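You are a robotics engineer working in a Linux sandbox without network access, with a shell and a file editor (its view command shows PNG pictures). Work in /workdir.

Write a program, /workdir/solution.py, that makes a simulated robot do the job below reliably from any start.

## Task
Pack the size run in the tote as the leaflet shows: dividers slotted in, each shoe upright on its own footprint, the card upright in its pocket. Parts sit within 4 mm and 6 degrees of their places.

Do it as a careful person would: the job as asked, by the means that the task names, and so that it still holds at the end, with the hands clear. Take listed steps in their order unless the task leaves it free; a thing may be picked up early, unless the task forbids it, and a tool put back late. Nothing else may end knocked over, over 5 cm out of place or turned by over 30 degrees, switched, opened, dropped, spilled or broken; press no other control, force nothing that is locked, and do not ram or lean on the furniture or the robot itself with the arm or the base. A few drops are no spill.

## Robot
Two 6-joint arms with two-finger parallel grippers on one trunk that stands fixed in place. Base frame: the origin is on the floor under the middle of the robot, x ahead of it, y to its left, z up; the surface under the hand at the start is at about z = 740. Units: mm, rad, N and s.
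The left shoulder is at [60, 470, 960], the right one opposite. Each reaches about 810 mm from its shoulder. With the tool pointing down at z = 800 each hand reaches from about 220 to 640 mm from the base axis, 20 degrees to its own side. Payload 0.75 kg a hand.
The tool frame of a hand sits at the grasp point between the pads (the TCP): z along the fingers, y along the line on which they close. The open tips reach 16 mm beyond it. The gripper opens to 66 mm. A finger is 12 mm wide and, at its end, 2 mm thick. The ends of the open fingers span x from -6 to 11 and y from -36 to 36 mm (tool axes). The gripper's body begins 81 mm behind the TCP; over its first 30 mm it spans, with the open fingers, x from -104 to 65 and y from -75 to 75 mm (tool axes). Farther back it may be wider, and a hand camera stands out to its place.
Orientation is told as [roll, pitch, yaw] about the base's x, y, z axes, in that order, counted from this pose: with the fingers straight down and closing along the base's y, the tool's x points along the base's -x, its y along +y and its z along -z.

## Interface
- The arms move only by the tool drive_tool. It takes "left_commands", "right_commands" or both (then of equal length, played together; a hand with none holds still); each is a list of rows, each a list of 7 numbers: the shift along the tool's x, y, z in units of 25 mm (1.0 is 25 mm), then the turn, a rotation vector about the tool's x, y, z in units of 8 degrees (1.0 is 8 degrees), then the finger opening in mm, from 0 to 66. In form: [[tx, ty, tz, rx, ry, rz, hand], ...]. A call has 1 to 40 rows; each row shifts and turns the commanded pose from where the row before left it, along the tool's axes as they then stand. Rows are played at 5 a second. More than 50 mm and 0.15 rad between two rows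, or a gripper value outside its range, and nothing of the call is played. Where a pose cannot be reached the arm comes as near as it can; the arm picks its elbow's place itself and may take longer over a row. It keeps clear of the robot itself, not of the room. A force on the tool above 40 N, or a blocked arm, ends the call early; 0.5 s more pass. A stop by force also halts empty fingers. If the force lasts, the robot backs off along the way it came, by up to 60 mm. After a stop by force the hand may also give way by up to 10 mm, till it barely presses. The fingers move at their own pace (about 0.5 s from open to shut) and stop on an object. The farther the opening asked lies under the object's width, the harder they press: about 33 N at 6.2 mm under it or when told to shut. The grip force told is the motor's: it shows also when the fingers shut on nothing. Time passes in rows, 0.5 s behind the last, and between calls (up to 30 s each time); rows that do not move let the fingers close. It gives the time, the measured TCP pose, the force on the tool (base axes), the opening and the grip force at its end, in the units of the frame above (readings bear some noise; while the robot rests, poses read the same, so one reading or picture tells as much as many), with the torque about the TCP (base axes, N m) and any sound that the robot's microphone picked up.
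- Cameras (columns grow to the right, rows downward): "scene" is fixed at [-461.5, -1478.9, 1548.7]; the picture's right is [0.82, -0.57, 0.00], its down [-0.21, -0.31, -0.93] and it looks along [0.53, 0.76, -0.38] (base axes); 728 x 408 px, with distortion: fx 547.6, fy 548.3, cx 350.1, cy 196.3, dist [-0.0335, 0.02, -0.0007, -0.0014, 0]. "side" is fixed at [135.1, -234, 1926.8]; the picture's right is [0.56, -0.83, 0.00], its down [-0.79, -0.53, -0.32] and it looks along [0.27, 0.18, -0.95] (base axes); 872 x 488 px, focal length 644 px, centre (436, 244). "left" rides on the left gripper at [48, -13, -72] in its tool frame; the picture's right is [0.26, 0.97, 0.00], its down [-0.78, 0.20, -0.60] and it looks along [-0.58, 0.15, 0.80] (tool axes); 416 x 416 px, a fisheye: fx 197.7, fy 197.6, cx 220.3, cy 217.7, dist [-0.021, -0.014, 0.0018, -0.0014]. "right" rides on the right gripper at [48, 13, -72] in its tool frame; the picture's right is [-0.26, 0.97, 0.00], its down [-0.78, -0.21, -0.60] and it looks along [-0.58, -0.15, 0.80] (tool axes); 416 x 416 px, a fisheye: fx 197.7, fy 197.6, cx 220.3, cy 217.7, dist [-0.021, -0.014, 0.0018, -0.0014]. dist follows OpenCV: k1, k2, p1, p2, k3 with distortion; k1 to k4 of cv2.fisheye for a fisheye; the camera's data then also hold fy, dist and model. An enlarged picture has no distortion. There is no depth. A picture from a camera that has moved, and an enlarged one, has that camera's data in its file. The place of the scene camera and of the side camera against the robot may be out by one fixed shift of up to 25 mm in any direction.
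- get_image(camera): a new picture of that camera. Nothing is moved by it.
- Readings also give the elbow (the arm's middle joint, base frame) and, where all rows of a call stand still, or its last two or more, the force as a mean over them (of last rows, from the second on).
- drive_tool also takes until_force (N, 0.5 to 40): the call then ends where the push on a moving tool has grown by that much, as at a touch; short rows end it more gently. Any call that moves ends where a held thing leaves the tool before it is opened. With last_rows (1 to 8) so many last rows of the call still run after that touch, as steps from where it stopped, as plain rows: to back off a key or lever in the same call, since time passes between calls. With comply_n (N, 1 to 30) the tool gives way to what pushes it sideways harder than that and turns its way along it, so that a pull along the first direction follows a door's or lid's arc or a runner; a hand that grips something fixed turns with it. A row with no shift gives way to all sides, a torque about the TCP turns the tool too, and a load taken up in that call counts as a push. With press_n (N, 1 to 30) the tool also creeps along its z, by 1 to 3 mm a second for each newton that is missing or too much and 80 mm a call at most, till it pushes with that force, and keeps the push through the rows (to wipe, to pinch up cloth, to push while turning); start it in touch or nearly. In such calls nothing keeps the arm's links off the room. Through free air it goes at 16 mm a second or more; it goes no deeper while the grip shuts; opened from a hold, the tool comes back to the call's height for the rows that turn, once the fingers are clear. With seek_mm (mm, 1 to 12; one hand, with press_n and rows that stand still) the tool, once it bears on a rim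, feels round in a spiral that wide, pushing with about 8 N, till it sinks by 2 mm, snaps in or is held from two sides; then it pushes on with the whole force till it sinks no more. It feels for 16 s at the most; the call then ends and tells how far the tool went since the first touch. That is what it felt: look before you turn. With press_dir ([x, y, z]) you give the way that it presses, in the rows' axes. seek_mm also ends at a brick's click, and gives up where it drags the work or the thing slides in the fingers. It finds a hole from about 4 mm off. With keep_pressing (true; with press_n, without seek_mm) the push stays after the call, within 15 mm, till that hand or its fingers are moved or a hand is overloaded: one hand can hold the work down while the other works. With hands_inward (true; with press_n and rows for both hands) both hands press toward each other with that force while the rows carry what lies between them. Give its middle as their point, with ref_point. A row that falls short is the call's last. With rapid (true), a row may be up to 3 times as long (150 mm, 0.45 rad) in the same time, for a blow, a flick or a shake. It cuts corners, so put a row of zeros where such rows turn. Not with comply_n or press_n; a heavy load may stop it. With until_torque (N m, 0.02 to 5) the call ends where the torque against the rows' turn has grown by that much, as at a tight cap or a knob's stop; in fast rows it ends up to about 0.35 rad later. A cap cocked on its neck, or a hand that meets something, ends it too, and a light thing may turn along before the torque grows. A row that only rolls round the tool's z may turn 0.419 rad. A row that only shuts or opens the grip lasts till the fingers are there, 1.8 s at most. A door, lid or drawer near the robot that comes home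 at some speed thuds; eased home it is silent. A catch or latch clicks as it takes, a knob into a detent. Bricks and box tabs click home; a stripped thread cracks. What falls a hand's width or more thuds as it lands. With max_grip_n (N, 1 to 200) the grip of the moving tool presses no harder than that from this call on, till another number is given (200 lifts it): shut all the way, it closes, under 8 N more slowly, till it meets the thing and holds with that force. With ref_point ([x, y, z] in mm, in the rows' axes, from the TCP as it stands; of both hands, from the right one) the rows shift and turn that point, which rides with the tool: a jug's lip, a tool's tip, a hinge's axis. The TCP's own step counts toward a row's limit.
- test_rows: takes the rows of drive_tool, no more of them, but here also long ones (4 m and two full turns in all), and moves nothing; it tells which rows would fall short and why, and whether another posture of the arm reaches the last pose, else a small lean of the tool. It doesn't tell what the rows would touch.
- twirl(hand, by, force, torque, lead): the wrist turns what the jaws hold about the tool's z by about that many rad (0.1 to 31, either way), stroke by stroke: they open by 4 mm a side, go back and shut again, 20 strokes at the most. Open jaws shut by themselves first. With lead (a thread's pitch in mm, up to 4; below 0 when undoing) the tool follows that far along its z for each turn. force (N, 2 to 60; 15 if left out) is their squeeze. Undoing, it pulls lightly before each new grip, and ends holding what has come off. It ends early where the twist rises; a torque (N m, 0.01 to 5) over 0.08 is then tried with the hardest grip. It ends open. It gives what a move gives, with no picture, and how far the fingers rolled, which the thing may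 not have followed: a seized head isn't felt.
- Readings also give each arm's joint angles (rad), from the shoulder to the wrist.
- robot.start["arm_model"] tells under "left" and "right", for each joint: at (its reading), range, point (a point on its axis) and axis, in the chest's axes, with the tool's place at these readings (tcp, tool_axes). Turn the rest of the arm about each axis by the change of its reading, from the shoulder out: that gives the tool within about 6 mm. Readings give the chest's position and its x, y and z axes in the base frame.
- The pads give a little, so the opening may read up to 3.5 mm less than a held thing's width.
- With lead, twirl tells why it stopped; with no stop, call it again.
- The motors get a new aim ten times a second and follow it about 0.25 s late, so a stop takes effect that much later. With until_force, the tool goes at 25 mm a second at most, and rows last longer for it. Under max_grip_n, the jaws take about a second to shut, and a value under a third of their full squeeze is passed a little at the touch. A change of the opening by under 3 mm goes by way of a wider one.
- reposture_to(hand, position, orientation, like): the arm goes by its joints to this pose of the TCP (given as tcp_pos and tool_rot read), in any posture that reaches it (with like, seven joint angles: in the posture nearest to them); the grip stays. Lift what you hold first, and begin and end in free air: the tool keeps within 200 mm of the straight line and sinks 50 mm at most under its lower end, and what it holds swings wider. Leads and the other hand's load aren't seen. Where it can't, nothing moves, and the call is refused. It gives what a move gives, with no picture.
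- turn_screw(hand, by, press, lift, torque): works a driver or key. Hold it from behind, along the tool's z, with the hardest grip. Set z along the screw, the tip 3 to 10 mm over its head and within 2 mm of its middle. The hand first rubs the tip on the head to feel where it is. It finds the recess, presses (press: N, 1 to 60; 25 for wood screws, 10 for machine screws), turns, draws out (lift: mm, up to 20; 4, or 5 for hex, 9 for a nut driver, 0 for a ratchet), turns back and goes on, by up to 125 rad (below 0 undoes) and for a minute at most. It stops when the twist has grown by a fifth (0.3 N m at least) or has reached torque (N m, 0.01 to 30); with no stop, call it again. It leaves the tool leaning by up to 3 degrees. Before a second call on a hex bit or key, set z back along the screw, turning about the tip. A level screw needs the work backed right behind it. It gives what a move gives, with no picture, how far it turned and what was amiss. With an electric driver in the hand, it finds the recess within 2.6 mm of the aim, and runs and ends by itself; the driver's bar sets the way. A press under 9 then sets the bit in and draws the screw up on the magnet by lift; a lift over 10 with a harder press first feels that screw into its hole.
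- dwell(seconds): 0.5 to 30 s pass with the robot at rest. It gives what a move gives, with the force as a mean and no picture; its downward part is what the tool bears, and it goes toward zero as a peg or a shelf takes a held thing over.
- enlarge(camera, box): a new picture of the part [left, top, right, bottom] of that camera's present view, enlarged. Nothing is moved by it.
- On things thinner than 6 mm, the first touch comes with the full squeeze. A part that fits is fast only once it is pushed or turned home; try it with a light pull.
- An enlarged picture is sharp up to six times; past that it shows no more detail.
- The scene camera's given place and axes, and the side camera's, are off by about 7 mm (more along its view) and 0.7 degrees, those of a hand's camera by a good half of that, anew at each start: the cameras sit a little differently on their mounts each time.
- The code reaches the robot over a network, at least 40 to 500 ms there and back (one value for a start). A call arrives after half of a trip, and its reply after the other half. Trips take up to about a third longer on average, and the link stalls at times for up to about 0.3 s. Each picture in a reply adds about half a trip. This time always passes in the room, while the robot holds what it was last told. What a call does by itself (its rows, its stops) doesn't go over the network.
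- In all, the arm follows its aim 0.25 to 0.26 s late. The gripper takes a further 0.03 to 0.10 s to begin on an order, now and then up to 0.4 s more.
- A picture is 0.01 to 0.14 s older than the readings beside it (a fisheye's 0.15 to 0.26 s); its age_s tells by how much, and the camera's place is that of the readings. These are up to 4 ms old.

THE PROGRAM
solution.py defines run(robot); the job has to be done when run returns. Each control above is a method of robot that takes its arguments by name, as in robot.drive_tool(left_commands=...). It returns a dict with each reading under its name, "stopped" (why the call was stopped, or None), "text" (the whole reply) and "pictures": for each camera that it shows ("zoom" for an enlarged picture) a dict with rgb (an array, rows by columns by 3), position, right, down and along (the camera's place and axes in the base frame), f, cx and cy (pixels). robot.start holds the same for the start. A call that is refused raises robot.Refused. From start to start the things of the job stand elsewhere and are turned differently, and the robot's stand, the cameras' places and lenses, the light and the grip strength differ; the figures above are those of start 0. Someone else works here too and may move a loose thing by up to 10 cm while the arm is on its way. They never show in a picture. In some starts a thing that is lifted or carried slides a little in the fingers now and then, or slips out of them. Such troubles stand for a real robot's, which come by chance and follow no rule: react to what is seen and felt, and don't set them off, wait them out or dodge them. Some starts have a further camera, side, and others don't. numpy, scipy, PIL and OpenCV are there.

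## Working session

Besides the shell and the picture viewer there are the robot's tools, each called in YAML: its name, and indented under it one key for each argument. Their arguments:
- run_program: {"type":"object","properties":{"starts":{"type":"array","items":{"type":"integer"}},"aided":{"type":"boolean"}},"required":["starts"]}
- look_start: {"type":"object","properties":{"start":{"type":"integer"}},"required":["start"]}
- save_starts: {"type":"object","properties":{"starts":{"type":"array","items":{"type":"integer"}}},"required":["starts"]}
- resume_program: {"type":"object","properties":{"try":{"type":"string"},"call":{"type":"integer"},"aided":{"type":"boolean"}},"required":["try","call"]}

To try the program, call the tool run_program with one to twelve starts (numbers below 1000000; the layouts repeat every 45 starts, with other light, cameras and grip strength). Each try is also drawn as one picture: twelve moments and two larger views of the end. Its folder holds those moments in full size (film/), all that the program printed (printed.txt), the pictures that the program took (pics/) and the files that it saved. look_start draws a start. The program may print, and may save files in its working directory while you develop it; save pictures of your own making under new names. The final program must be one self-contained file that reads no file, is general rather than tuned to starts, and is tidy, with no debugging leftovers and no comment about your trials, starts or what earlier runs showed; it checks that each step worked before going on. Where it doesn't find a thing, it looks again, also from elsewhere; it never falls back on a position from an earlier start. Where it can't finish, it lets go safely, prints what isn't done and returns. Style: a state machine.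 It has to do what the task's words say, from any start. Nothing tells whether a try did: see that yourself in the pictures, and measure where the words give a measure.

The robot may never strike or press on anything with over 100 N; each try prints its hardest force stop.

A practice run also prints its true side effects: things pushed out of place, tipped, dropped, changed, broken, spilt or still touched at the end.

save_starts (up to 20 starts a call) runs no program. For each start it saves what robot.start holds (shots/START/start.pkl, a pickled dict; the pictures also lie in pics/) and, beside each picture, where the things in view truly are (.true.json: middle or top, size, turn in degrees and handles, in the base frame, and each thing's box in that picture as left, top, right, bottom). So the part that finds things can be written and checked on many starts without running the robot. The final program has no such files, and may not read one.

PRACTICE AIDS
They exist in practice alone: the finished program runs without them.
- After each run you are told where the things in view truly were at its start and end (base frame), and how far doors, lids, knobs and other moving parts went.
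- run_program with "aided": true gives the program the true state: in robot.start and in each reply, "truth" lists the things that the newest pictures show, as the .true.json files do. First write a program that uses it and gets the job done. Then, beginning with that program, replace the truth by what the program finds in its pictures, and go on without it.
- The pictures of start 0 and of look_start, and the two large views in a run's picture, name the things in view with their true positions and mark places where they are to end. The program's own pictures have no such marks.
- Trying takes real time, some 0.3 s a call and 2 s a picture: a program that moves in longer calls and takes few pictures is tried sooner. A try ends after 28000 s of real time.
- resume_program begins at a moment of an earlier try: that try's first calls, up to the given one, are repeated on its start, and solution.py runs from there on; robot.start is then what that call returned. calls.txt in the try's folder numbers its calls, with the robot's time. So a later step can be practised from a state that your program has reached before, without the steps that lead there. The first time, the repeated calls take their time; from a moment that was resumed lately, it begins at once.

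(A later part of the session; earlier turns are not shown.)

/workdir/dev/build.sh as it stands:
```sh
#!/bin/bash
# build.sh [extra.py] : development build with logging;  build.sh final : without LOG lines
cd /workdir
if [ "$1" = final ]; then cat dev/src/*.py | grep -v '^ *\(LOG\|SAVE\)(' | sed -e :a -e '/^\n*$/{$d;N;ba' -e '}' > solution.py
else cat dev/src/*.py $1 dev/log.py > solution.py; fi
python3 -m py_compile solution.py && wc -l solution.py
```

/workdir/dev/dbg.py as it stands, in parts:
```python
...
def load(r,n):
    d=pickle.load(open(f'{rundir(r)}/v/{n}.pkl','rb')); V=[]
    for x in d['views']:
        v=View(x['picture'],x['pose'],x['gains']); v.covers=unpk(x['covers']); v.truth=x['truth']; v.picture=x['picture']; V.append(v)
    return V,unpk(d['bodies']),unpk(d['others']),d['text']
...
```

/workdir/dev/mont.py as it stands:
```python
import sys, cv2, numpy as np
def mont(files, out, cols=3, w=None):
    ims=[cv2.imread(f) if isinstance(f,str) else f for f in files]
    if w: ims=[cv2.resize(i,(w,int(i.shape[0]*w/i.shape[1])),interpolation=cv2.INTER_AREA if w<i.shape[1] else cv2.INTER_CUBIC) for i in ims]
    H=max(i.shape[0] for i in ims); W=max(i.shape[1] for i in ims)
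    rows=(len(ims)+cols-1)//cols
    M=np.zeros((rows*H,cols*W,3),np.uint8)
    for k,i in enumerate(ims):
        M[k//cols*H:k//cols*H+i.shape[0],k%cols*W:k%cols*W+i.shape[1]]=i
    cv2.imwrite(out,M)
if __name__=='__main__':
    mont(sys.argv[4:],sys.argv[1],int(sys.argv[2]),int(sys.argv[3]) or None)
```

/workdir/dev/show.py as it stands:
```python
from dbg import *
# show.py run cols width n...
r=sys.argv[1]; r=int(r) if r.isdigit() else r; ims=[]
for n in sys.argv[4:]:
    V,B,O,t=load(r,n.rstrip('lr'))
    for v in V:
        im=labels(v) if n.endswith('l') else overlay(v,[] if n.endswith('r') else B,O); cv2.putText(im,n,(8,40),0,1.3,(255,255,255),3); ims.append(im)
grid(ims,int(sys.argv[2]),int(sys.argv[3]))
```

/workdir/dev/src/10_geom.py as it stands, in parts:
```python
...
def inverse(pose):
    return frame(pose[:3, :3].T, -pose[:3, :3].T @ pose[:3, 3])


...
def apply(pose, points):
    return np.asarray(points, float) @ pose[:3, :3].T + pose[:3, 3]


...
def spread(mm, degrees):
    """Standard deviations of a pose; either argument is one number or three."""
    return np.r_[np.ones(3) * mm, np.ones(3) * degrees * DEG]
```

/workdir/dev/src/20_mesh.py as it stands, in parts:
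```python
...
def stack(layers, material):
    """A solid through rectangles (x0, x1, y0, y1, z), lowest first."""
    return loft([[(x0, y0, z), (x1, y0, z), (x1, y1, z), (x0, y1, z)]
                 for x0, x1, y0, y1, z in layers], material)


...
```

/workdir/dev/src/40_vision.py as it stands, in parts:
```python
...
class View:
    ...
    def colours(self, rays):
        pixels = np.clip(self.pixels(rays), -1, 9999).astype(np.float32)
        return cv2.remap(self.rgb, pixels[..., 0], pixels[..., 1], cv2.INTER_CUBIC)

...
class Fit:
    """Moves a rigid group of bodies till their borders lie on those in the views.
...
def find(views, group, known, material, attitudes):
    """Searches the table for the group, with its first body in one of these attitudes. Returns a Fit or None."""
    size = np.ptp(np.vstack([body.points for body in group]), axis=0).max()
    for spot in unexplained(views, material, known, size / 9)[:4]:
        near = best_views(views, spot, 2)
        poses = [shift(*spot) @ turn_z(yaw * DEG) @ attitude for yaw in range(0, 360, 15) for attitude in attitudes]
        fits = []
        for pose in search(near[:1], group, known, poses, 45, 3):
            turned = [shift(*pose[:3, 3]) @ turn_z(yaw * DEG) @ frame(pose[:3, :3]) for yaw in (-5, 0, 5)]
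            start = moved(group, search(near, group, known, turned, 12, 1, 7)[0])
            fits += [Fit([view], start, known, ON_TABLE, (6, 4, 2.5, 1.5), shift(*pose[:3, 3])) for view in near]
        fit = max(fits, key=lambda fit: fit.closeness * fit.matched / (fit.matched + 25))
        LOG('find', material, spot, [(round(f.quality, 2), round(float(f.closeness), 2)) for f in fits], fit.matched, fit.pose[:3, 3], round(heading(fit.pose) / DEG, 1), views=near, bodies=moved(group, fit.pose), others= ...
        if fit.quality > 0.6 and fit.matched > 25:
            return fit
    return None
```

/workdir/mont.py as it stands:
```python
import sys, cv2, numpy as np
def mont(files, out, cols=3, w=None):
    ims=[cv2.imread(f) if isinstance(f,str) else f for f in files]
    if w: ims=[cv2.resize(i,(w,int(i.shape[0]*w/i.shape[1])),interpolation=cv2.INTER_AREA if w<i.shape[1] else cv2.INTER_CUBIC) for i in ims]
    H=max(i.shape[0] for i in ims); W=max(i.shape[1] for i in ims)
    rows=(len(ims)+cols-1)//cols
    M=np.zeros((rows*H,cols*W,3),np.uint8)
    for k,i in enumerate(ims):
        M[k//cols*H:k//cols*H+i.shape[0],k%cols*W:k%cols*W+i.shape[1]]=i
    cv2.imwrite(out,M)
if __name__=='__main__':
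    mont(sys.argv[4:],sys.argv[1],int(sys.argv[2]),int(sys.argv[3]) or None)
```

View /workdir/tmp/a.png

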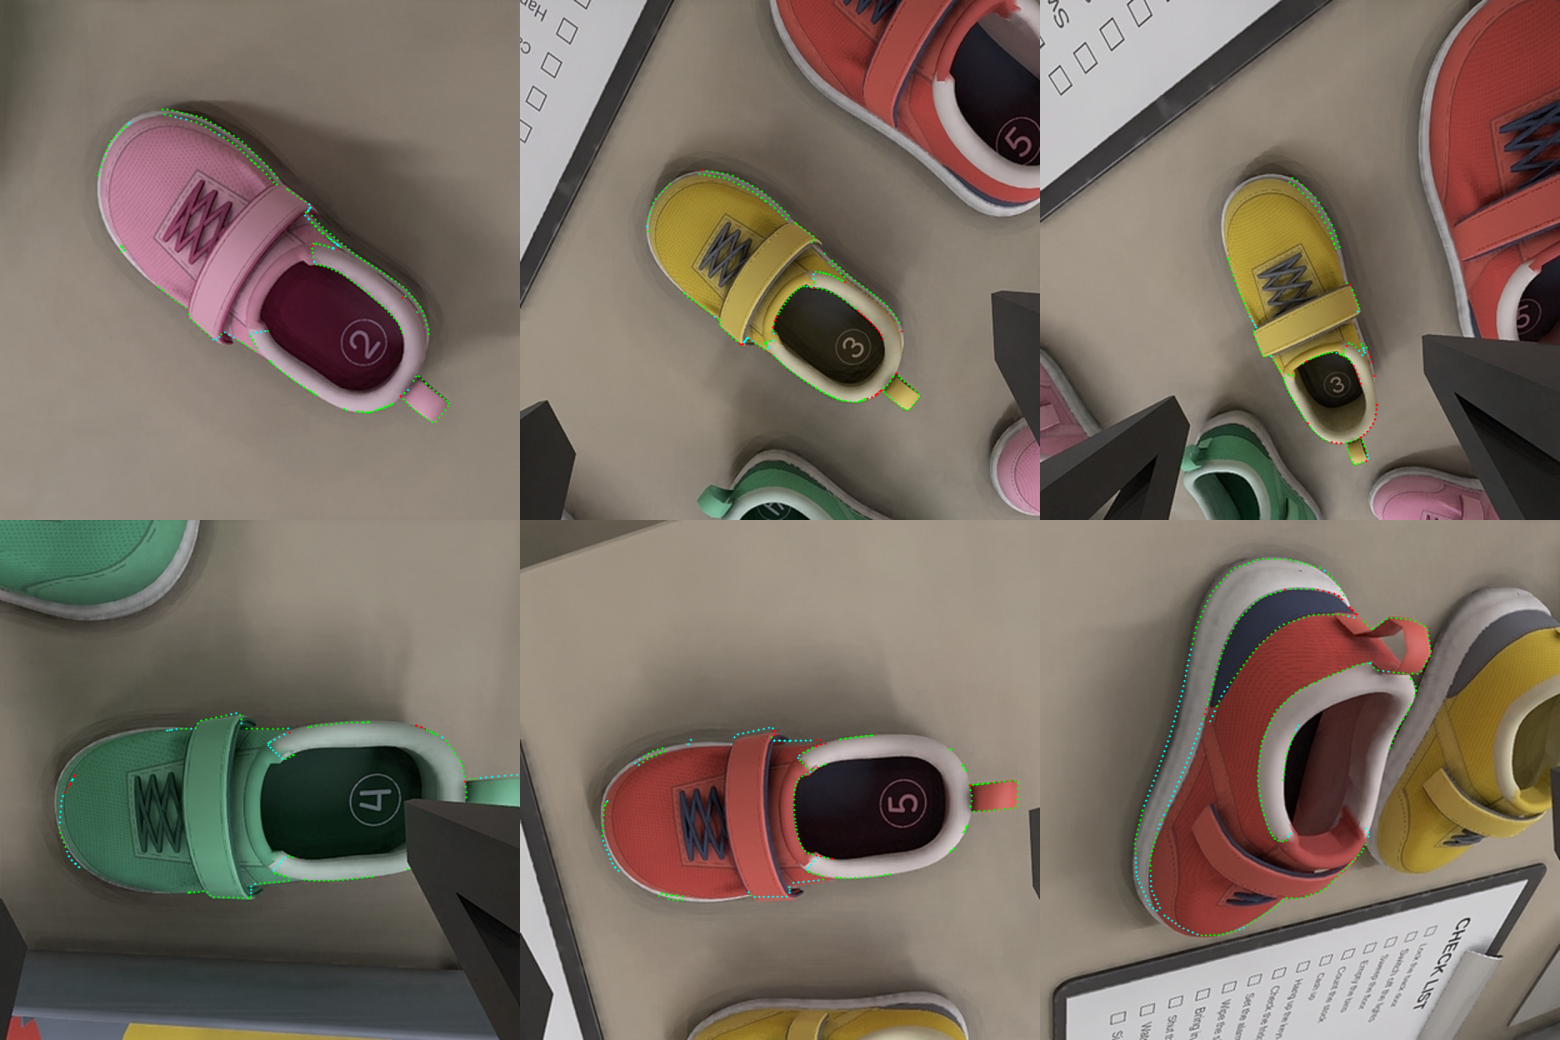

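```bash
cd /workdir && sed -i 's/if fit.quality > 0.6 and fit.matched > 25:/if fit.quality > 0.45 and fit.matched > 25:/' dev/src/40_vision.py && dev/build.sh
```

```text
1520 solution.py
```

run_program:
  starts: [4]
  aided: true

```text
start 4: the program ran to its end; ended at 399 s after 234 calls; force stops 0; side effects: none; picture: runs/013_start4/film.png
truly, at the start (base frame, mm): brown divider middle [492.0, 176.0, 776.0], turned -5.0 degrees; brown divider middle [495.0, 212.0, 776.0], turned -5.0 degrees; brown divider middle [498.0, 248.0, 776.0], turned -5.0 degrees; white divider middle [501.0, 284.0, 776.0], turned -5.0 degrees; pink shoe middle [384.0, -373.0, 771.0], turned -96.0 degrees; pink shoe middle [516.0, -272.0, 771.0], turned -87.0 degrees; yellow shoe middle [353.0, 434.0, 773.0], turned -173.0 degrees; yellow shoe middle [574.0, -540.0, 773.0], turned 161.0 degrees; green shoe middle [334.0, -276.0, 775.0], turned -92.0 degrees; green shoe middle [562.0, -375.0, 775.0], turned 89.0 degrees; red shoe middle [373.0, -462.0, 778.0], turned 95.0 degrees; red shoe middle [506.0, 454.0, 777.0], turned -38.0 degrees; size run card middle [257.0, 206.0, 776.0], turned -84.0 degrees; card stand middle [256.0, 205.0, 751.0], turned -84.0 degrees; grooved tote middle [441.0, -50.0, 776.0], turned -90.0 degrees; shoe strap middle [354.0, 426.0, 790.0], turned to -0.0 degrees (shut 0.0, open 110.0)
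truly, at the end (base frame, mm): brown divider middle [446.0, -130.0, 774.0], turned 180.0 degrees; brown divider middle [445.0, -51.0, 774.0], turned 0.0 degrees; brown divider middle [445.0, 31.0, 774.0], turned 0.0 degrees; white divider middle [445.0, -52.0, 817.0], turned -90.0 degrees; pink shoe middle [384.0, -373.0, 771.0], turned -96.0 degrees; pink shoe middle [516.0, -272.0, 771.0], turned -87.0 degrees; yellow shoe middle [353.0, 434.0, 773.0], turned -173.0 degrees; yellow shoe middle [574.0, -540.0, 773.0], turned 161.0 degrees; green shoe middle [334.0, -276.0, 775.0], turned -92.0 degrees; green shoe middle [562.0, -375.0, 775.0], turned 89.0 degrees; red shoe middle [373.0, -462.0, 778.0], turned 95.0 degrees; red shoe middle [506.0, 454.0, 777.0], turned -38.0 degrees; size run card middle [257.0, 206.0, 776.0], turned -84.0 degrees; grooved tote middle [442.0, -50.0, 776.0], turned -90.0 degrees; shoe strap middle [523.0, -272.0, 786.0], turned to -0.0 degrees (shut 0.0, open 110.0); shoe strap middle [342.0, -276.0, 793.0], turned to -0.0 degrees (shut 0.0, open 110.0)
truly, parts that move: shoe strap turns from 0 (shut) to 110 (open) degrees: -0 at the start, -0 to -0 on the way, -0 at the end; shoe strap turns from 0 (shut) to 110 (open) degrees: -0 at the start, -0 to -0 on the way, -0 at the end; shoe strap turns from 0 (shut) to 110 (open) degrees: -0 at the start, -0 to -0 on the way, -0 at the end; shoe strap turns from 0 (shut) to 110 (open) degrees: -0 at the start, -0 to -0 on the way, -0 at the end; shoe strap turns from 0 (shut) to 110 (open) degrees: -0 at the start, -0 to -0 on the way, -0 at the end; shoe strap turns from 0 (shut) to 110 (open) degrees: -0 at the start, -0 to -0 on the way, -0 at the end; shoe strap turns from 0 (shut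) to 110 (open) degrees: -0 at the start, -0 to -0 on the way, -0 at the end; shoe strap turns from 0 (shut) to 110 (open) degrees: -0 at the start, -0 to -0 on the way, -0 at the end
Traceback (most recent call last):
  File "solution.py", line 1518, in run
    else: _run(spy)
          ~~~~^^^^^
  File "solution.py", line 1448, in run
    Job(robot).run()
    ~~~~~~~~~~~~~~^^
  File "solution.py", line 1222, in run
    state = state()
  File "solution.py", line 1443, in check
    raise Trouble("bad")
<run_path>.Trouble: bad
```

```bash
cd /workdir && grep -A400 tell_feet runs/013_start4/log.txt | cut -c1-250
```

```text
60 144s == tell_feet None 
62 153s   refit left pink shoe 0.92 219 [-1.12 -0.54 -0.58 -0.13  0.04  0.03] [v31]
64 155s   refit right pink shoe 0.91 222 [-0.31 -0.98 -0.24  0.02 -0.05  0.  ] [v32]
64 155s feet [0.19 0.18] 
66 158s   refit left yellow shoe 0.57 186 [0.97 1.98 1.86 0.67 0.12 0.2 ] [v33]
68 160s   refit right yellow shoe 0.54 187 [ 2.38 -1.34  0.72  0.02 -0.96  1.85] [v34]
68 160s feet [-0.25 -0.25] 
70 162s   refit left green shoe 0.74 175 [ 1.77 -1.63  1.32 -0.71  0.43  0.68] [v35]
72 165s   refit right green shoe 0.71 185 [ 2.42 -3.67  0.36  0.71 -0.7   1.02] [v36]
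72 165s feet [-0.22 -0.21] 
74 167s   refit left red shoe 0.94 272 [-0.04  1.49  2.43  0.48 -0.3  -0.03] [v37]
76 169s   refit right red shoe 0.85 330 [-0.41 -0.49  2.19 -0.27  0.34  0.5 ] [v38]
76 169s feet [0.2  0.15] 
76 169s == choose None 
76 169s == plan right long divider 
76 169s plan 5.55 [left at [-14.   0.  42.] pitch 30 roll 0 flip 1 -> [-84. 120. 190.] -120 [right at [26.  0. 42.] pitch -40 roll 0 flip 1 -> [  0. -79.   4.] 180 ]] 
76 169s == pick right long divider 
78 177s   refit right long divider 0.61 231 [ 1.16  0.62 -1.54  0.17  0.02 -0.07] [v39]
80 180s     settle 0.4 0.1 
81 182s     lower 1.3 0.0 z 57.0 [ 1.1 -0.5  2.1] 23.7 
81 182s     settle 1.3 0.0 
82 183s     settle 2.1 -2.5 
83 184s     settle 0.4 -1.2 
84 185s   gap 1.8 3.000000000000021 
85 188s   gap 1.8 
85 188s == hand_over right long divider 
90 204s     anchor 0.93 371 [-1.02 -0.28  0.35 -0.09  0.11 -0.02] 
90 204s     anchor 0.91 377 [ 0.14 -1.32  0.37  0.07  0.06 -0.04] 
90 204s   load right long divider 0.91 150 [ 1.52 -1.7   0.43  0.41 -0.26 -0.4 ] [0.24 0.07 0.25 0.1  0.14 0.07] est [-86.  118.1 224.1] -120.9 1.1 true [-85.5 118.  224. ] -121.0 1 [v40]
93 209s     settle 1.1 -1.1 
94 210s     settle 3.1 -2.3 
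95 211s     settle 0.2 -4.1 
96 212s   gap 1.9 1.8 
99 218s == carry right long divider 
104 226s     anchor 0.98 298 [-0.58 -0.11  0.23  0.18 -0.11  0.04] 
104 226s     anchor 0.97 566 [ 0.36 -0.02 -0.79  0.01 -0.05  0.  ] 
104 226s   load right long divider 0.82 150 [-0.08  0.48 -0.63 -1.38 -0.07 -0.32] [0.27 0.2  0.22 0.24 0.12 0.1 ] est [  0.4 -80.2 122.7] 179.4 1.6 true [  0.5 -80.  123. ] 179.0 1 [v41]
104 226s == slot right long divider 
108 229s     anchor 0.98 310 [ 0.09  0.74 -0.17  0.16 -0.07  0.11] 
108 229s     anchor 0.98 602 [ 0.74 -0.38 -0.34  0.03 -0.   -0.02] 
108 229s   load right long divider 0.93 176 [ 0.69 -0.04 -1.81  1.32  0.07  0.02] [0.23 0.17 0.21 0.18 0.12 0.11] est [  2.5 -79.2 114.9] 179.9 2.7 true [  2.5 -79.  115. ] -180.0 3 [v42]
109 231s     settle 5.0 -0.8 
110 232s     settle 1.5 -0.8 
111 233s     settle 1.2 -1.0 
112 234s     settle 1.9 -1.6 
113 235s     settle 1.1 -2.4 
114 236s     settle 1.5 -2.6 
116 238s     lower 2.6 1.5 z 124.1 [-0.3  0.9  2.3] 1.9 
118 240s   level [-0.9 -4.6  0. ] est [ -1.7 -81.   99.2] 179.9 0.4 true [ -1.5 -81.  100. ] 180.0 1 
119 241s     lower 1.0 1.5 z 107.7 [-3.2 -6.3  3.1] 1.9 
120 242s     lower 1.3 -0.6 z 85.7 [-1.  -1.6  3.9] 1.9 
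121 245s     lower 1.7 1.0 z 53.2 [-0.8 -3.1  6.2] 1.9 
121 245s == release right long divider 
125 251s == check right long divider 
127 251s     anchor 0.98 450 [ 0.44  0.59 -0.5   0.16 -0.05  0.03] 
127 251s     anchor 0.96 598 [ 0.52 -0.04 -0.85 -0.04  0.02  0.05] 
127 251s   check right long divider 0.97 207 [-0.87  1.93 -0.08  0.31 -0.2  -0.14] [0.35 0.12 0.19 0.13 0.13 0.08] est [  1.  -80.8  33.9] 179.9 0.4 true [  0.5 -80.   34. ] 180.0 0 [v43]
127 251s == choose right long divider 
127 251s == plan middle long divider 
127 251s plan 3.12 [left at [-14.   0.  42.] pitch 30 roll 0 flip 0 -> [0. 0. 4.] 0 ] 
127 251s == pick middle long divider 
130 260s   refit middle long divider 0.58 131 [-0.15  0.5  -0.2   0.24 -0.33 -0.2 ] [v44]
132 263s     settle 0.3 -0.4 
133 265s     lower 0.6 0.6 z 60.3 [ 1.1 -0.5  2.8] 24.1 
133 265s     settle 0.6 0.6 
134 266s   gap 1.6 3.000000000000021 
135 269s   gap 1.6 
135 269s == carry middle long divider 
140 277s     anchor 0.97 278 [ 0.61  0.91 -0.01  0.04 -0.07 -0.09] 
140 277s     anchor 0.83 338 [ 0.23  0.55  0.23  0.06  0.02 -0.  ] 
140 277s   load middle long divider 0.97 138 [-0.27 -0.11 -0.82  0.45 -0.06 -0.5 ] [0.35 0.12 0.24 0.11 0.17 0.12] est [ -1.6   2.  115.4] -0.9 1.0 true [ -1.5   3.  115. ] -1.0 1 [v45]
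140 277s == slot middle long divider 
144 280s     anchor 0.89 274 [ 0.35  0.53 -0.71  0.06 -0.11 -0.06] 
144 280s     anchor 0.82 336 [0.61 0.64 0.01 0.   0.06 0.05] 
144 280s   load middle long divider 0.95 132 [ 0.68  0.67 -0.47 -0.2  -0.05  0.03] [0.41 0.11 0.22 0.1  0.16 0.12] est [ -0.9  -0.7 116. ] 0.1 1.9 true [ -1.5   0.  116. ] 0.0 2 [v46]
145 282s     settle 1.1 -1.3 
146 283s     settle 2.4 -2.6 
147 284s     settle 2.6 -7.2 
148 285s     settle 0.7 -1.2 
149 286s    ! stopped in row 1 (left hand): the force on the tool changed by as much as was asked; the commanded pose now lies on the row's line, as far along as the tool got 
151 288s     lower 1.3 -1.4 z 127.2 [ 0.8 -1.3 -4.7] 1.6 
153 290s   level [  7.9 -17.   -1.2] est [ 0.2  0.9 91.8] 0.0 0.4 true [ 0.5  1.  93. ] 0.0 0 
154 292s     lower 1.3 1.6 z 112.2 [ 1.6 -4.4 -1. ] 1.6 
155 293s     lower 1.0 5.9 z 96.5 [-0.9  0.5  1.4] 1.6 
156 296s     lower 2.0 3.7 z 60.3 [-0.8 -0.6  6. ] 1.6 
156 296s == release middle long divider 
160 303s == check middle long divider 
162 303s     anchor 0.98 417 [ 0.74 -0.36  0.01  0.05 -0.    0.04] 
162 303s     anchor 0.85 338 [ 0.06  0.34  0.71 -0.06 -0.    0.01] 
162 303s   check middle long divider 0.88 90 [-1.05 -0.64 -1.11  0.38  1.45  0.09] [0.5  0.15 0.42 0.15 0.23 0.08] est [-0.3 -0.8 32.9] 0.1 1.5 true [ 0.5 -1.  34. ] 0.0 0 [v47]
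162 303s == choose middle long divider 
162 303s == plan left long divider 
162 303s plan 2.55 [left at [-14.   0.  42.] pitch 0 roll 0 flip 0 -> [ 0. 79.  4.] 0 ] 
162 303s == pick left long divider 
165 309s   refit left long divider 0.6 179 [ 1.14  1.17  0.17 -0.19  0.18 -0.38] [v48]
167 311s     settle 2.1 0.2 
168 312s     settle 1.8 -3.0 
169 313s     settle 1.7 -0.6 
170 314s     settle 1.3 -0.6 
171 316s     lower 0.4 1.7 z 61.8 [0.8 0.5 2.5] 24.1 
171 316s     settle 0.4 1.7 
172 318s   gap 1.8 3.000000000000021 
173 320s   gap 1.8 
173 320s == carry left long divider 
178 326s     anchor 0.93 259 [ 0.12  0.24 -0.32 -0.03  0.01  0.02] 
178 326s     anchor 0.93 407 [-0.23 -0.13 -0.86 -0.07  0.12  0.06] 
178 326s   load left long divider 0.96 179 [-0.58 -0.34 -0.95 -0.15 -0.11 -0.5 ] [0.3  0.1  0.22 0.08 0.16 0.12] est [ -0.7  81.3 114.5] -0.1 0.4 true [ -1.5  82.  115. ] 0.0 1 [v49]
178 326s == slot left long divider 
182 329s     anchor 0.93 268 [ 0.15 -0.36  0.35 -0.03  0.09  0.09] 
182 329s     anchor 0.93 396 [-0.3  -0.09 -0.91 -0.08  0.11  0.04] 
182 329s   load left long divider 0.97 175 [-0.25 -0.08  0.7  -0.15 -0.16  0.02] [0.29 0.09 0.22 0.08 0.15 0.11] est [ -2.3  78.5 115.2] -0.1 1.8 true [ -2.5  79.  116. ] 0.0 2 [v50]
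183 331s     settle 1.8 -1.9 
184 332s     settle 1.2 -2.4 
185 333s     settle 1.5 -3.0 
186 334s     settle 1.3 -5.3 
187 334s     settle 1.8 3.6 
188 335s     settle 1.5 1.3 
190 338s    ! stopped in row 1 (left hand): the force on the tool changed by as much as was asked; the commanded pose now lies on the row's line, as far along as the tool got 
191 339s     lower 1.8 1.2 z 130.4 [-2.1  3.8 -0.8] 1.8 
193 341s   level [ 12.2 -13.9   0.2] est [ 0.3 80.7 93.1] -0.3 0.4 true [-0.5 81.  93. ] 0.0 1 
194 342s     lower 1.1 1.5 z 112.9 [  9.3 -10.3   0. ] 1.8 
195 344s     lower 1.5 4.6 z 96.0 [-4.1  3.5  2.8] 1.8 
196 346s    ! stopped in row 4 (left hand): the force on the tool changed by as much as was asked; the commanded pose now lies on the row's line, as far along as the tool got 
197 347s     lower 1.3 17.1 z 74.6 [-13.4  18.1   1.1] 1.8 
197 347s == release left long divider 
200 354s == check left long divider 
202 354s     anchor 0.95 464 [ 0.29 -0.26  0.18 -0.09  0.02  0.12] 
202 354s     anchor 0.95 373 [-0.16 -0.76  0.4  -0.04 -0.05  0.04] 
202 354s   check left long divider 0.94 227 [ 0.75  1.74  0.68  0.21  0.16 -0.03] [0.48 0.11 0.29 0.12 0.17 0.06] est [ 0.8 80.6 34.7] -0.0 0.3 true [ 0.5 81.  34. ] 0.0 0 [v51]
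202 354s == choose left long divider 
202 354s == plan cross divider 
202 354s plan 2.8 [left at [-14.   0.  44.] pitch 20 roll 0 flip 0 -> [0. 0. 4.] -90 ] 
202 354s == pick cross divider 
205 359s   refit cross divider 0.86 177 [-1.04 -0.41 -1.12 -0.12  0.16 -0.32] [v52]
207 362s     settle 0.6 0.1 
208 364s     lower 0.7 0.7 z 62.1 [0.4 0.1 2.1] 24.0 
208 364s     settle 0.7 0.7 
209 365s   gap 2.0 3.0000000000000195 
211 369s   gap 2.0 
211 369s == carry cross divider 
216 378s     anchor 0.91 286 [-0.42  0.09  0.    0.09  0.14  0.07] 
216 378s     anchor 0.91 472 [-0.18 -0.7  -0.34  0.07 -0.11 -0.02] 
216 378s   load cross divider 0.89 164 [ 0.55  0.44  0.62 -0.27 -0.79 -0.64] [0.27 0.11 0.22 0.09 0.16 0.13] est [ -1.4   0.6 118.3] -90.7 0.8 true [ -2.5   1.  119. ] -90.0 0 [v53]
216 378s == slot cross divider 
220 380s     anchor 0.91 315 [-0.36  0.03  0.33  0.07  0.14  0.03] 
220 380s     anchor 0.9 454 [ 0.02 -0.44 -0.46  0.02 -0.05  0.02] 
220 380s   load cross divider 0.85 151 [-0.26 -0.09  0.2   0.02 -0.   -0.05] [0.3  0.11 0.23 0.09 0.17 0.13] est [ -0.1   2.5 112.7] -90.2 2.4 true [ -0.5   3.  113. ] -90.0 3 [v54]
221 383s     settle 1.0 -3.8 
222 384s     lower 1.6 -2.0 z 127.1 [ 8.6 -9.6 -2.5] 2.0 
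224 386s   level [ 11.7 -12.9   1.1] est [-2.9 -3.  96.6] -89.8 0.2 true [-3.5 -3.  97. ] -89.0 2 
225 387s     lower 2.0 4.9 z 116.4 [ 3.1 -4.3  3.5] 2.0 
226 389s    ! stopped in row 3 (left hand): the force on the tool changed by as much as was asked; the commanded pose now lies on the row's line, as far along as the tool got 
227 390s     lower 3.3 12.5 z 104.1 [-10.3  10.2  -0.1] 2.0 
228 392s    ! stopped in row 2 (left hand): the force on the tool changed by as much as was asked; the commanded pose now lies on the row's line, as far along as the tool got 
229 393s     lower 1.1 43.9 z 101.5 [-9.4 10.2  0.2] 2.0 
229 393s == release cross divider 
232 399s == check cross divider 
234 399s     anchor 0.91 326 [ 0.34 -0.22 -0.24  0.13  0.18  0.04] 
234 399s     anchor 0.74 417 [ 0.37 -0.49 -0.8   0.05 -0.04  0.08] 
234 399s   check cross divider 0.52 103 [ 4.87  2.15 23.45 -1.4  -1.21  1.09] [0.29 0.16 1.07 0.14 0.49 0.11] est [ 2.9 -4.2 57.4] -88.9 1.8 true [-0.5 -2.  77. ] -90.0 9 [v55]
234 399s Traceback (most recent call last):
  File "solution.py", line 1518, in run
    else: _run(spy)
          ~~~~^^^^^
  File "solution.py", line 1448, in run
    Job(robot).run()
    ~~~~~~~~~~~~~~^^
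  File "solution.py", line 1222, in run
    state = state()
  File "solution.py", line 1443, in check
    raise Trouble("bad")
<run_path>.Trouble: bad
 
234 399s END real 442 sim 406 cpu 37 
```

View /workdir/runs/013_start4/film.png

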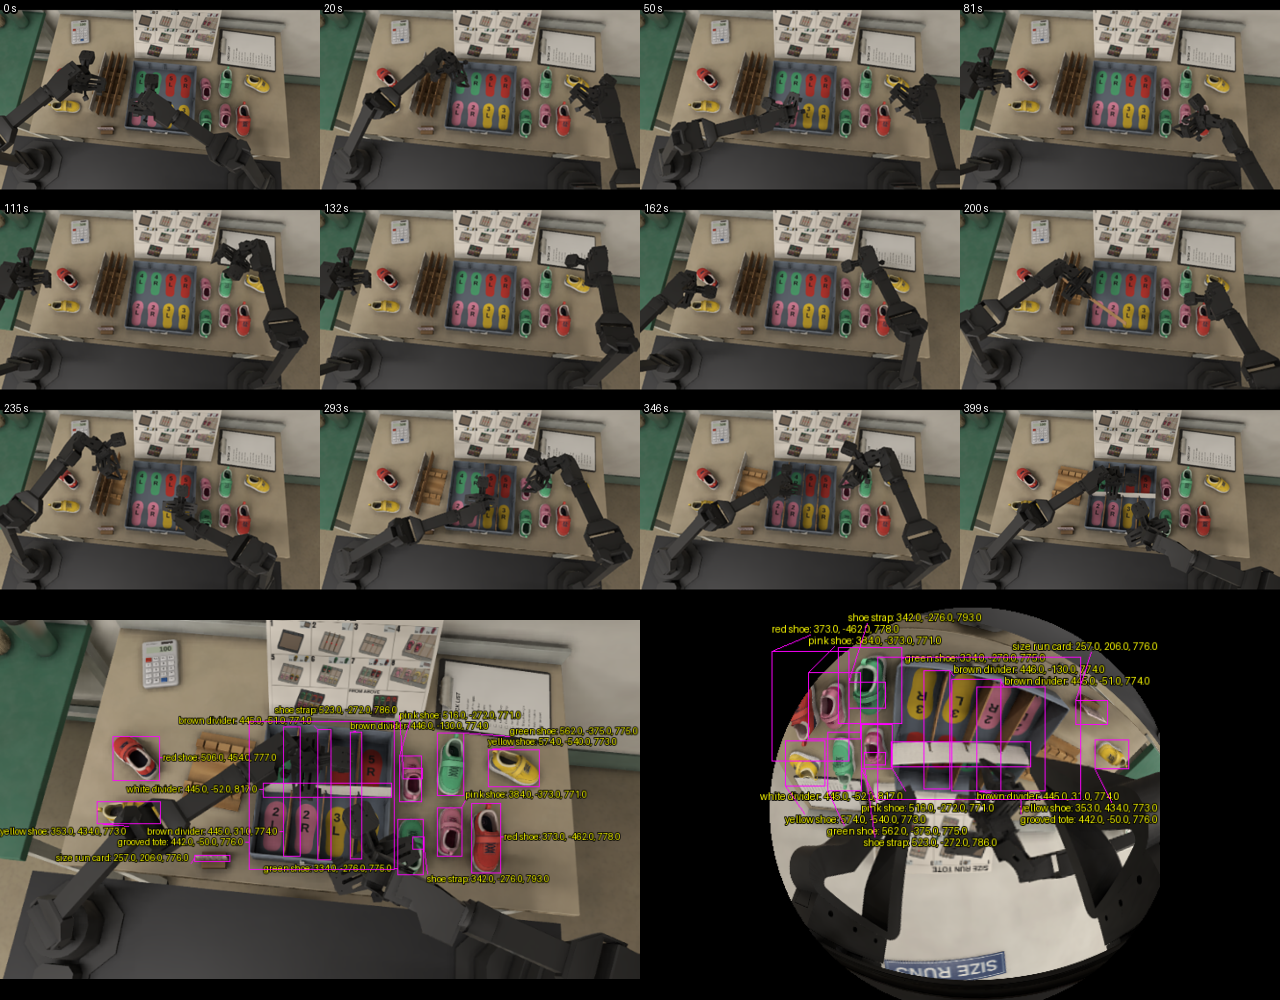

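```bash
cd /workdir && python3 dev/show.py 4 2 800 54 55r && echo ok
```

```text
ok
```

View /workdir/tmp/a.png

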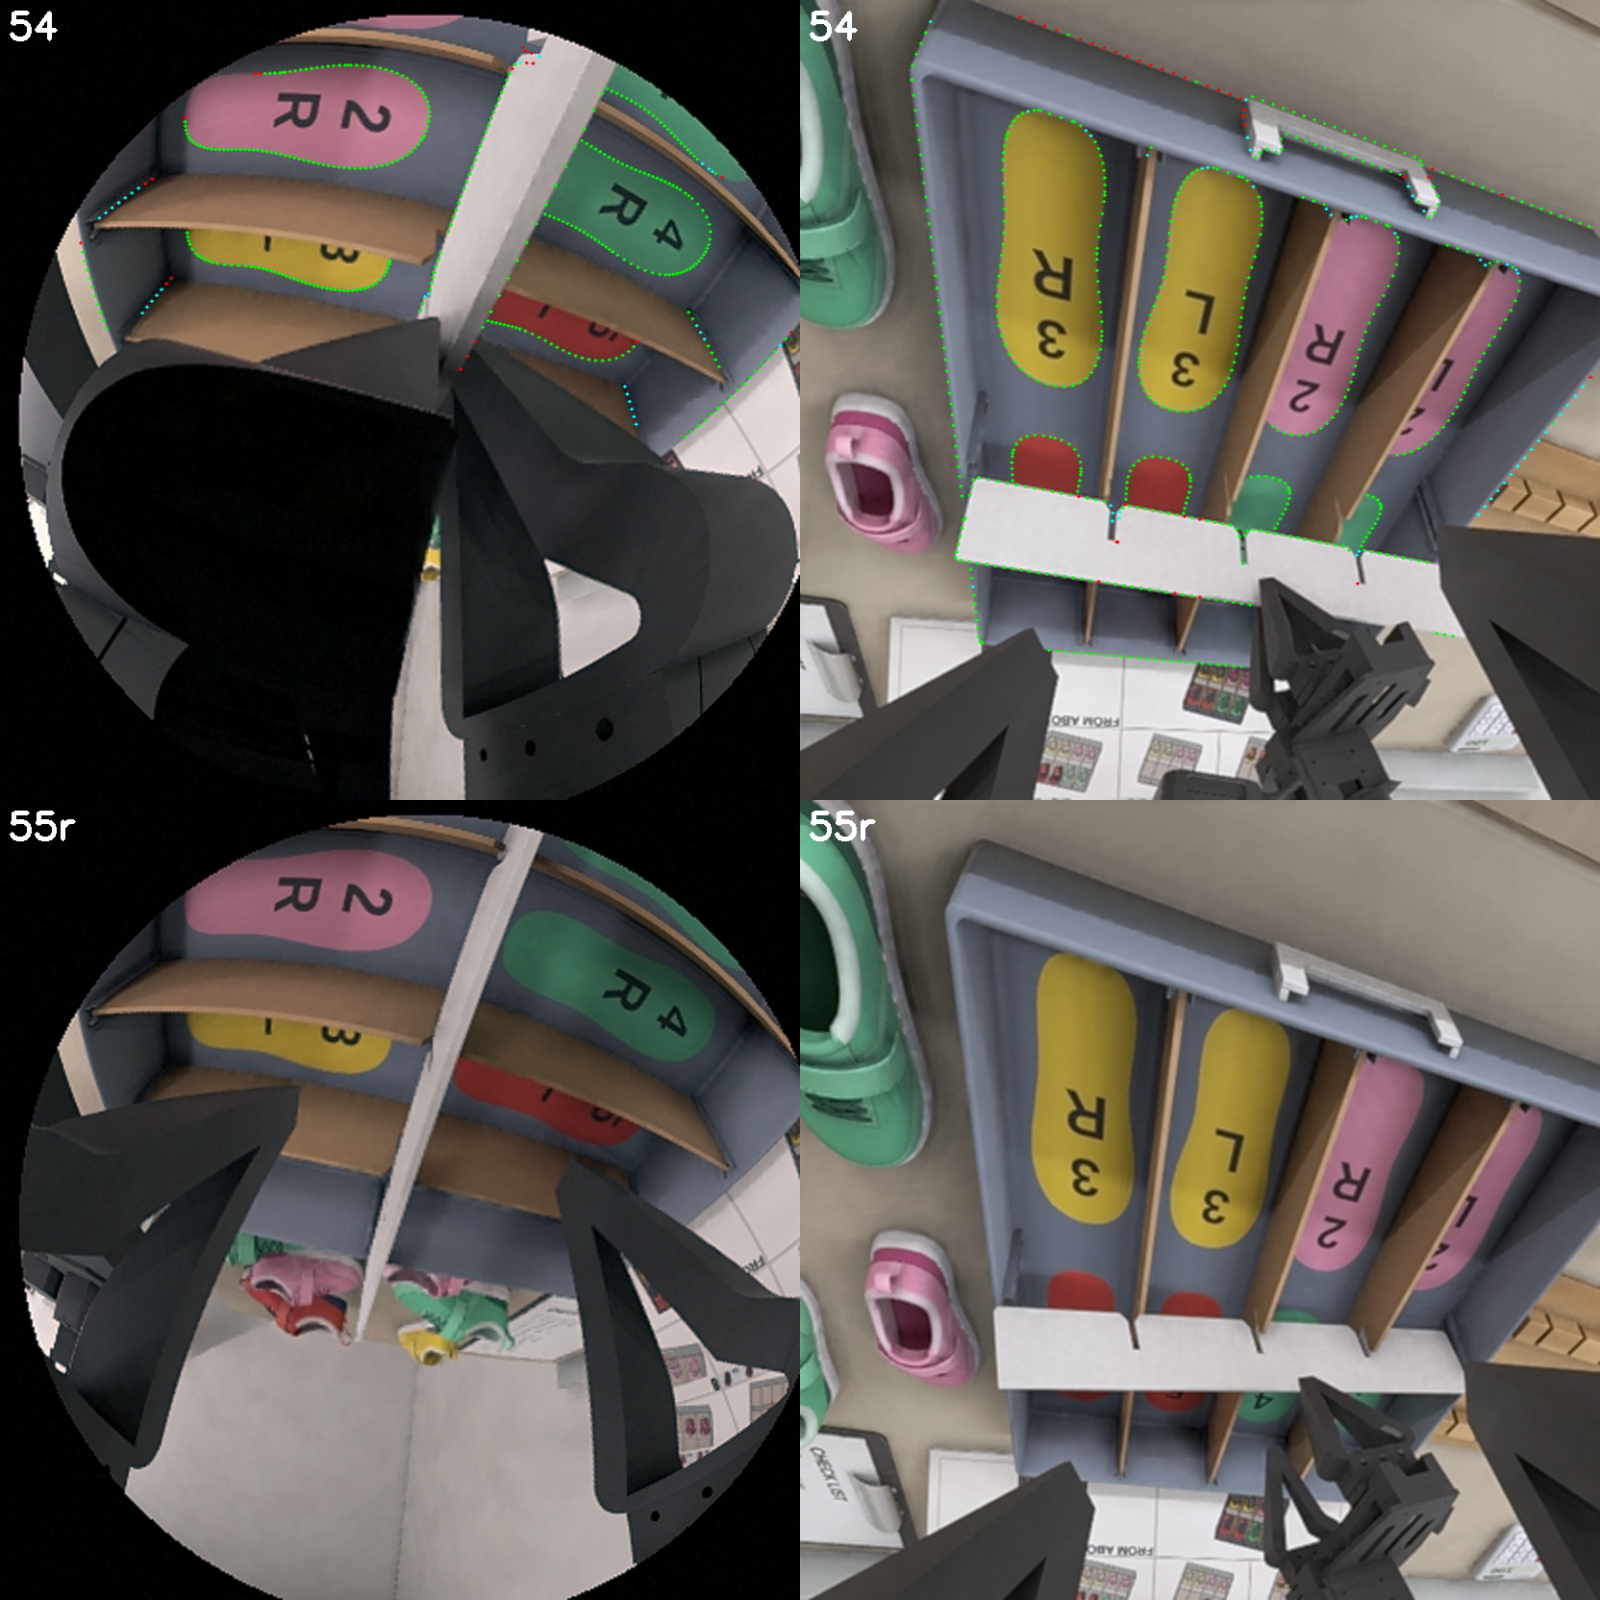

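```bash
cd /workdir && cat > dev/t10.py <<'E'
from dbg import *
ims=[]
for n in (53,54):
    V,B,O,t=load('013_start4',n); v=V[1]; b=B[0]
    f=Fit([v],[b],O,spread(2,1),(2,1.2)); P=f.pose
    side=np.sign((inverse(P)@v.pose)[1,3])*1.5
    xs=np.arange(-170,170,.25); zs=np.arange(65,-5,-.25)
    G=np.stack(np.meshgrid(xs,[side],zs,indexing='ij'),-1)[:,0].transpose(1,0,2)
    im=v.colours(apply(inverse(v.pose)@P,G)); ims.append(im[...,::-1])
    row=im[(zs>12)&(zs<24)].mean((0,2))
    for c in (-80,0,80):
        k=abs(xs-c)<8; w=np.maximum(np.percentile(row[k],70)-row[k],0); print(n,c,(xs[k]*w).sum()/w.sum(), w.sum()*.25/w.max())
    d=np.abs(np.gradient(row)); k=xs>150; print('end',xs[k][d[k].argmax()])
cv2.imwrite('tmp/a.png',np.vstack(ims))
E
python3 dev/t10.py; cat dev/sag.py | head -50
```

```text
53 -80 -81.01475181784524 3.5620449
53 0 -0.07329743681082104 3.7254436
53 80 80.7594292623777 3.8555725
end 159.5
54 -80 -80.75677258652674 3.5608115
54 0 0.2122468372765637 3.875091
54 80 80.97125327347979 3.851873
end 159.5
import sys; sys.path.insert(0,'dev')
from base0 import *
def feats(q):
    R1=Rz(q[0]); u=(R1@Ry(q[1]+UPA))[:,2]; R3=R1@Ry(q[1]+q[2]); f=R3[:,2]; R4=R3@Rz(q[3]); R=R4@Ry(q[4])@Rz(q[5]); t=R[:,2]; x=R[:,0]; g=[0,0,-1]
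    m=lambda v,a:np.cross(v,g)@a
    return [[1e-9],[m(v,R1[:,1]) for v in (u,f,t)],[m(v,R1[:,1]) for v in (f,t)],[m(v,f) for v in (t,x)],[m(v,R4[:,1]) for v in (t,x)],[m(x,t)]]
for s in (14,4,5):
  D=pickle.load(open(f'tmp/fitb{s}.pkl','rb'))
  for h in ('right','left'):
    O=[o for o in D['out'] if o['cam']==h and o['tag']=='rand']
    Q=np.array([ik(h,*pose(o['r'],h)) for o in O]); Qc=np.array([ik(h,*o['cmd']) for o in O])
    DQ=np.sign(np.diff(Q,axis=0,prepend=Q[:1])); print(s,h,len(O))
    for j in range(6):
        A=np.c_[[feats(q)[j] for q in Q],DQ[:,j],np.ones(len(Q))][1:]; b=np.degrees(Q-Qc)[1:,j]
        x=np.linalg.lstsq(A,b,rcond=1e-6)[0]; print('  ',j,x,round((A@x-b).std(),3))[ WARN:0@0.726] global loadsave.cpp:1063 imwrite_ Unsupported depth image for selected encoder is fallbacked to CV_8U.
```

View /workdir/tmp/a.png

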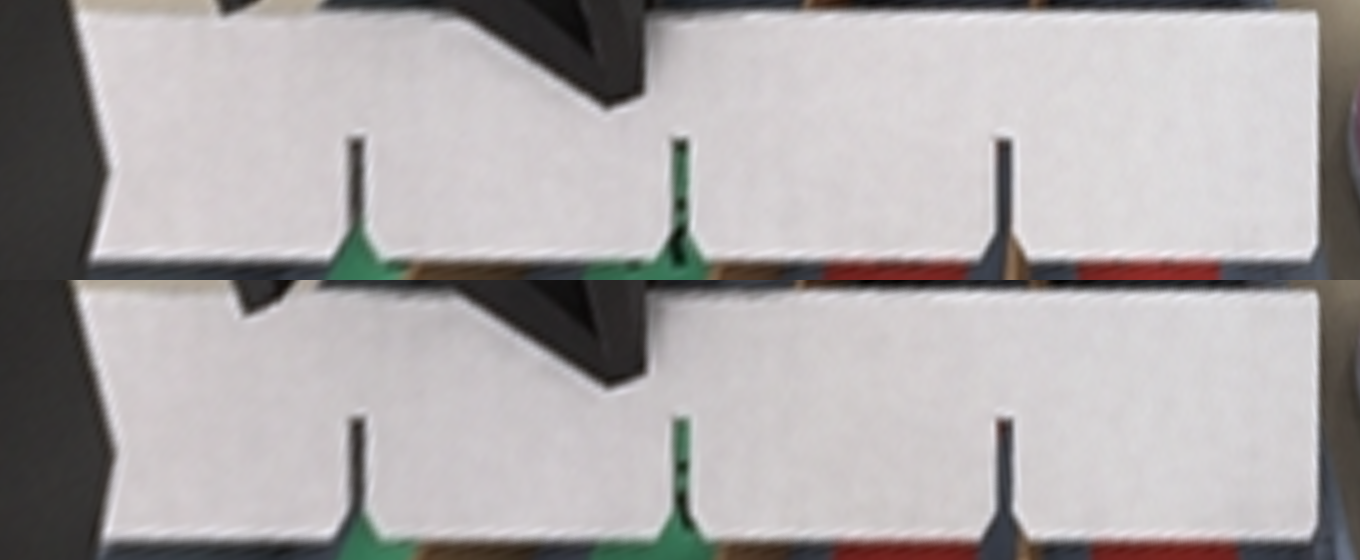

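```bash
cd /workdir && for r in 002_start1 003_start11 004_start0; do echo $r; ls runs/$r/pics | grep png | tr '\n' ' '; echo; done; ls tmp | head -80; cat mont.py
```

```text
002_start1
000_left.png 000_right.png 000_scene.png 000_side.png 001_zoom.png 002_zoom.png 003_zoom.png 004_zoom.png 005_zoom.png 006_zoom.png 007_zoom.png 008_zoom.png 009_zoom.png 010_zoom.png 011_zoom.png 
003_start11
000_left.png 000_right.png 000_scene.png 000_side.png 
004_start0
000_left.png 000_right.png 000_scene.png 000_side.png 054_right.png 055_zoom.png 056_zoom.png 057_zoom.png 058_zoom.png 059_zoom.png 
S.npy
V.pkl
a.png
b.png
fit14.pkl
fit4.pkl
fit5.pkl
fitb14.pkl
fitb4.pkl
fitb5.pkl
shapes.pkl
shoes.pkl
shoes0.pkl
shoex.pkl
import sys, cv2, numpy as np
def mont(files, out, cols=3, w=None):
    ims=[cv2.imread(f) if isinstance(f,str) else f for f in files]
    if w: ims=[cv2.resize(i,(w,int(i.shape[0]*w/i.shape[1])),interpolation=cv2.INTER_AREA if w<i.shape[1] else cv2.INTER_CUBIC) for i in ims]
    H=max(i.shape[0] for i in ims); W=max(i.shape[1] for i in ims)
    rows=(len(ims)+cols-1)//cols
    M=np.zeros((rows*H,cols*W,3),np.uint8)
    for k,i in enumerate(ims):
        M[k//cols*H:k//cols*H+i.shape[0],k%cols*W:k%cols*W+i.shape[1]]=i
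    cv2.imwrite(out,M)
if __name__=='__main__':
    mont(sys.argv[4:],sys.argv[1],int(sys.argv[2]),int(sys.argv[3]) or None)
```

```bash
cd /workdir && python3 mont.py tmp/a.png 4 400 runs/002_start1/pics/0*_zoom.png runs/004_start0/pics/05*_zoom.png && echo ok
```

```text
ok
```

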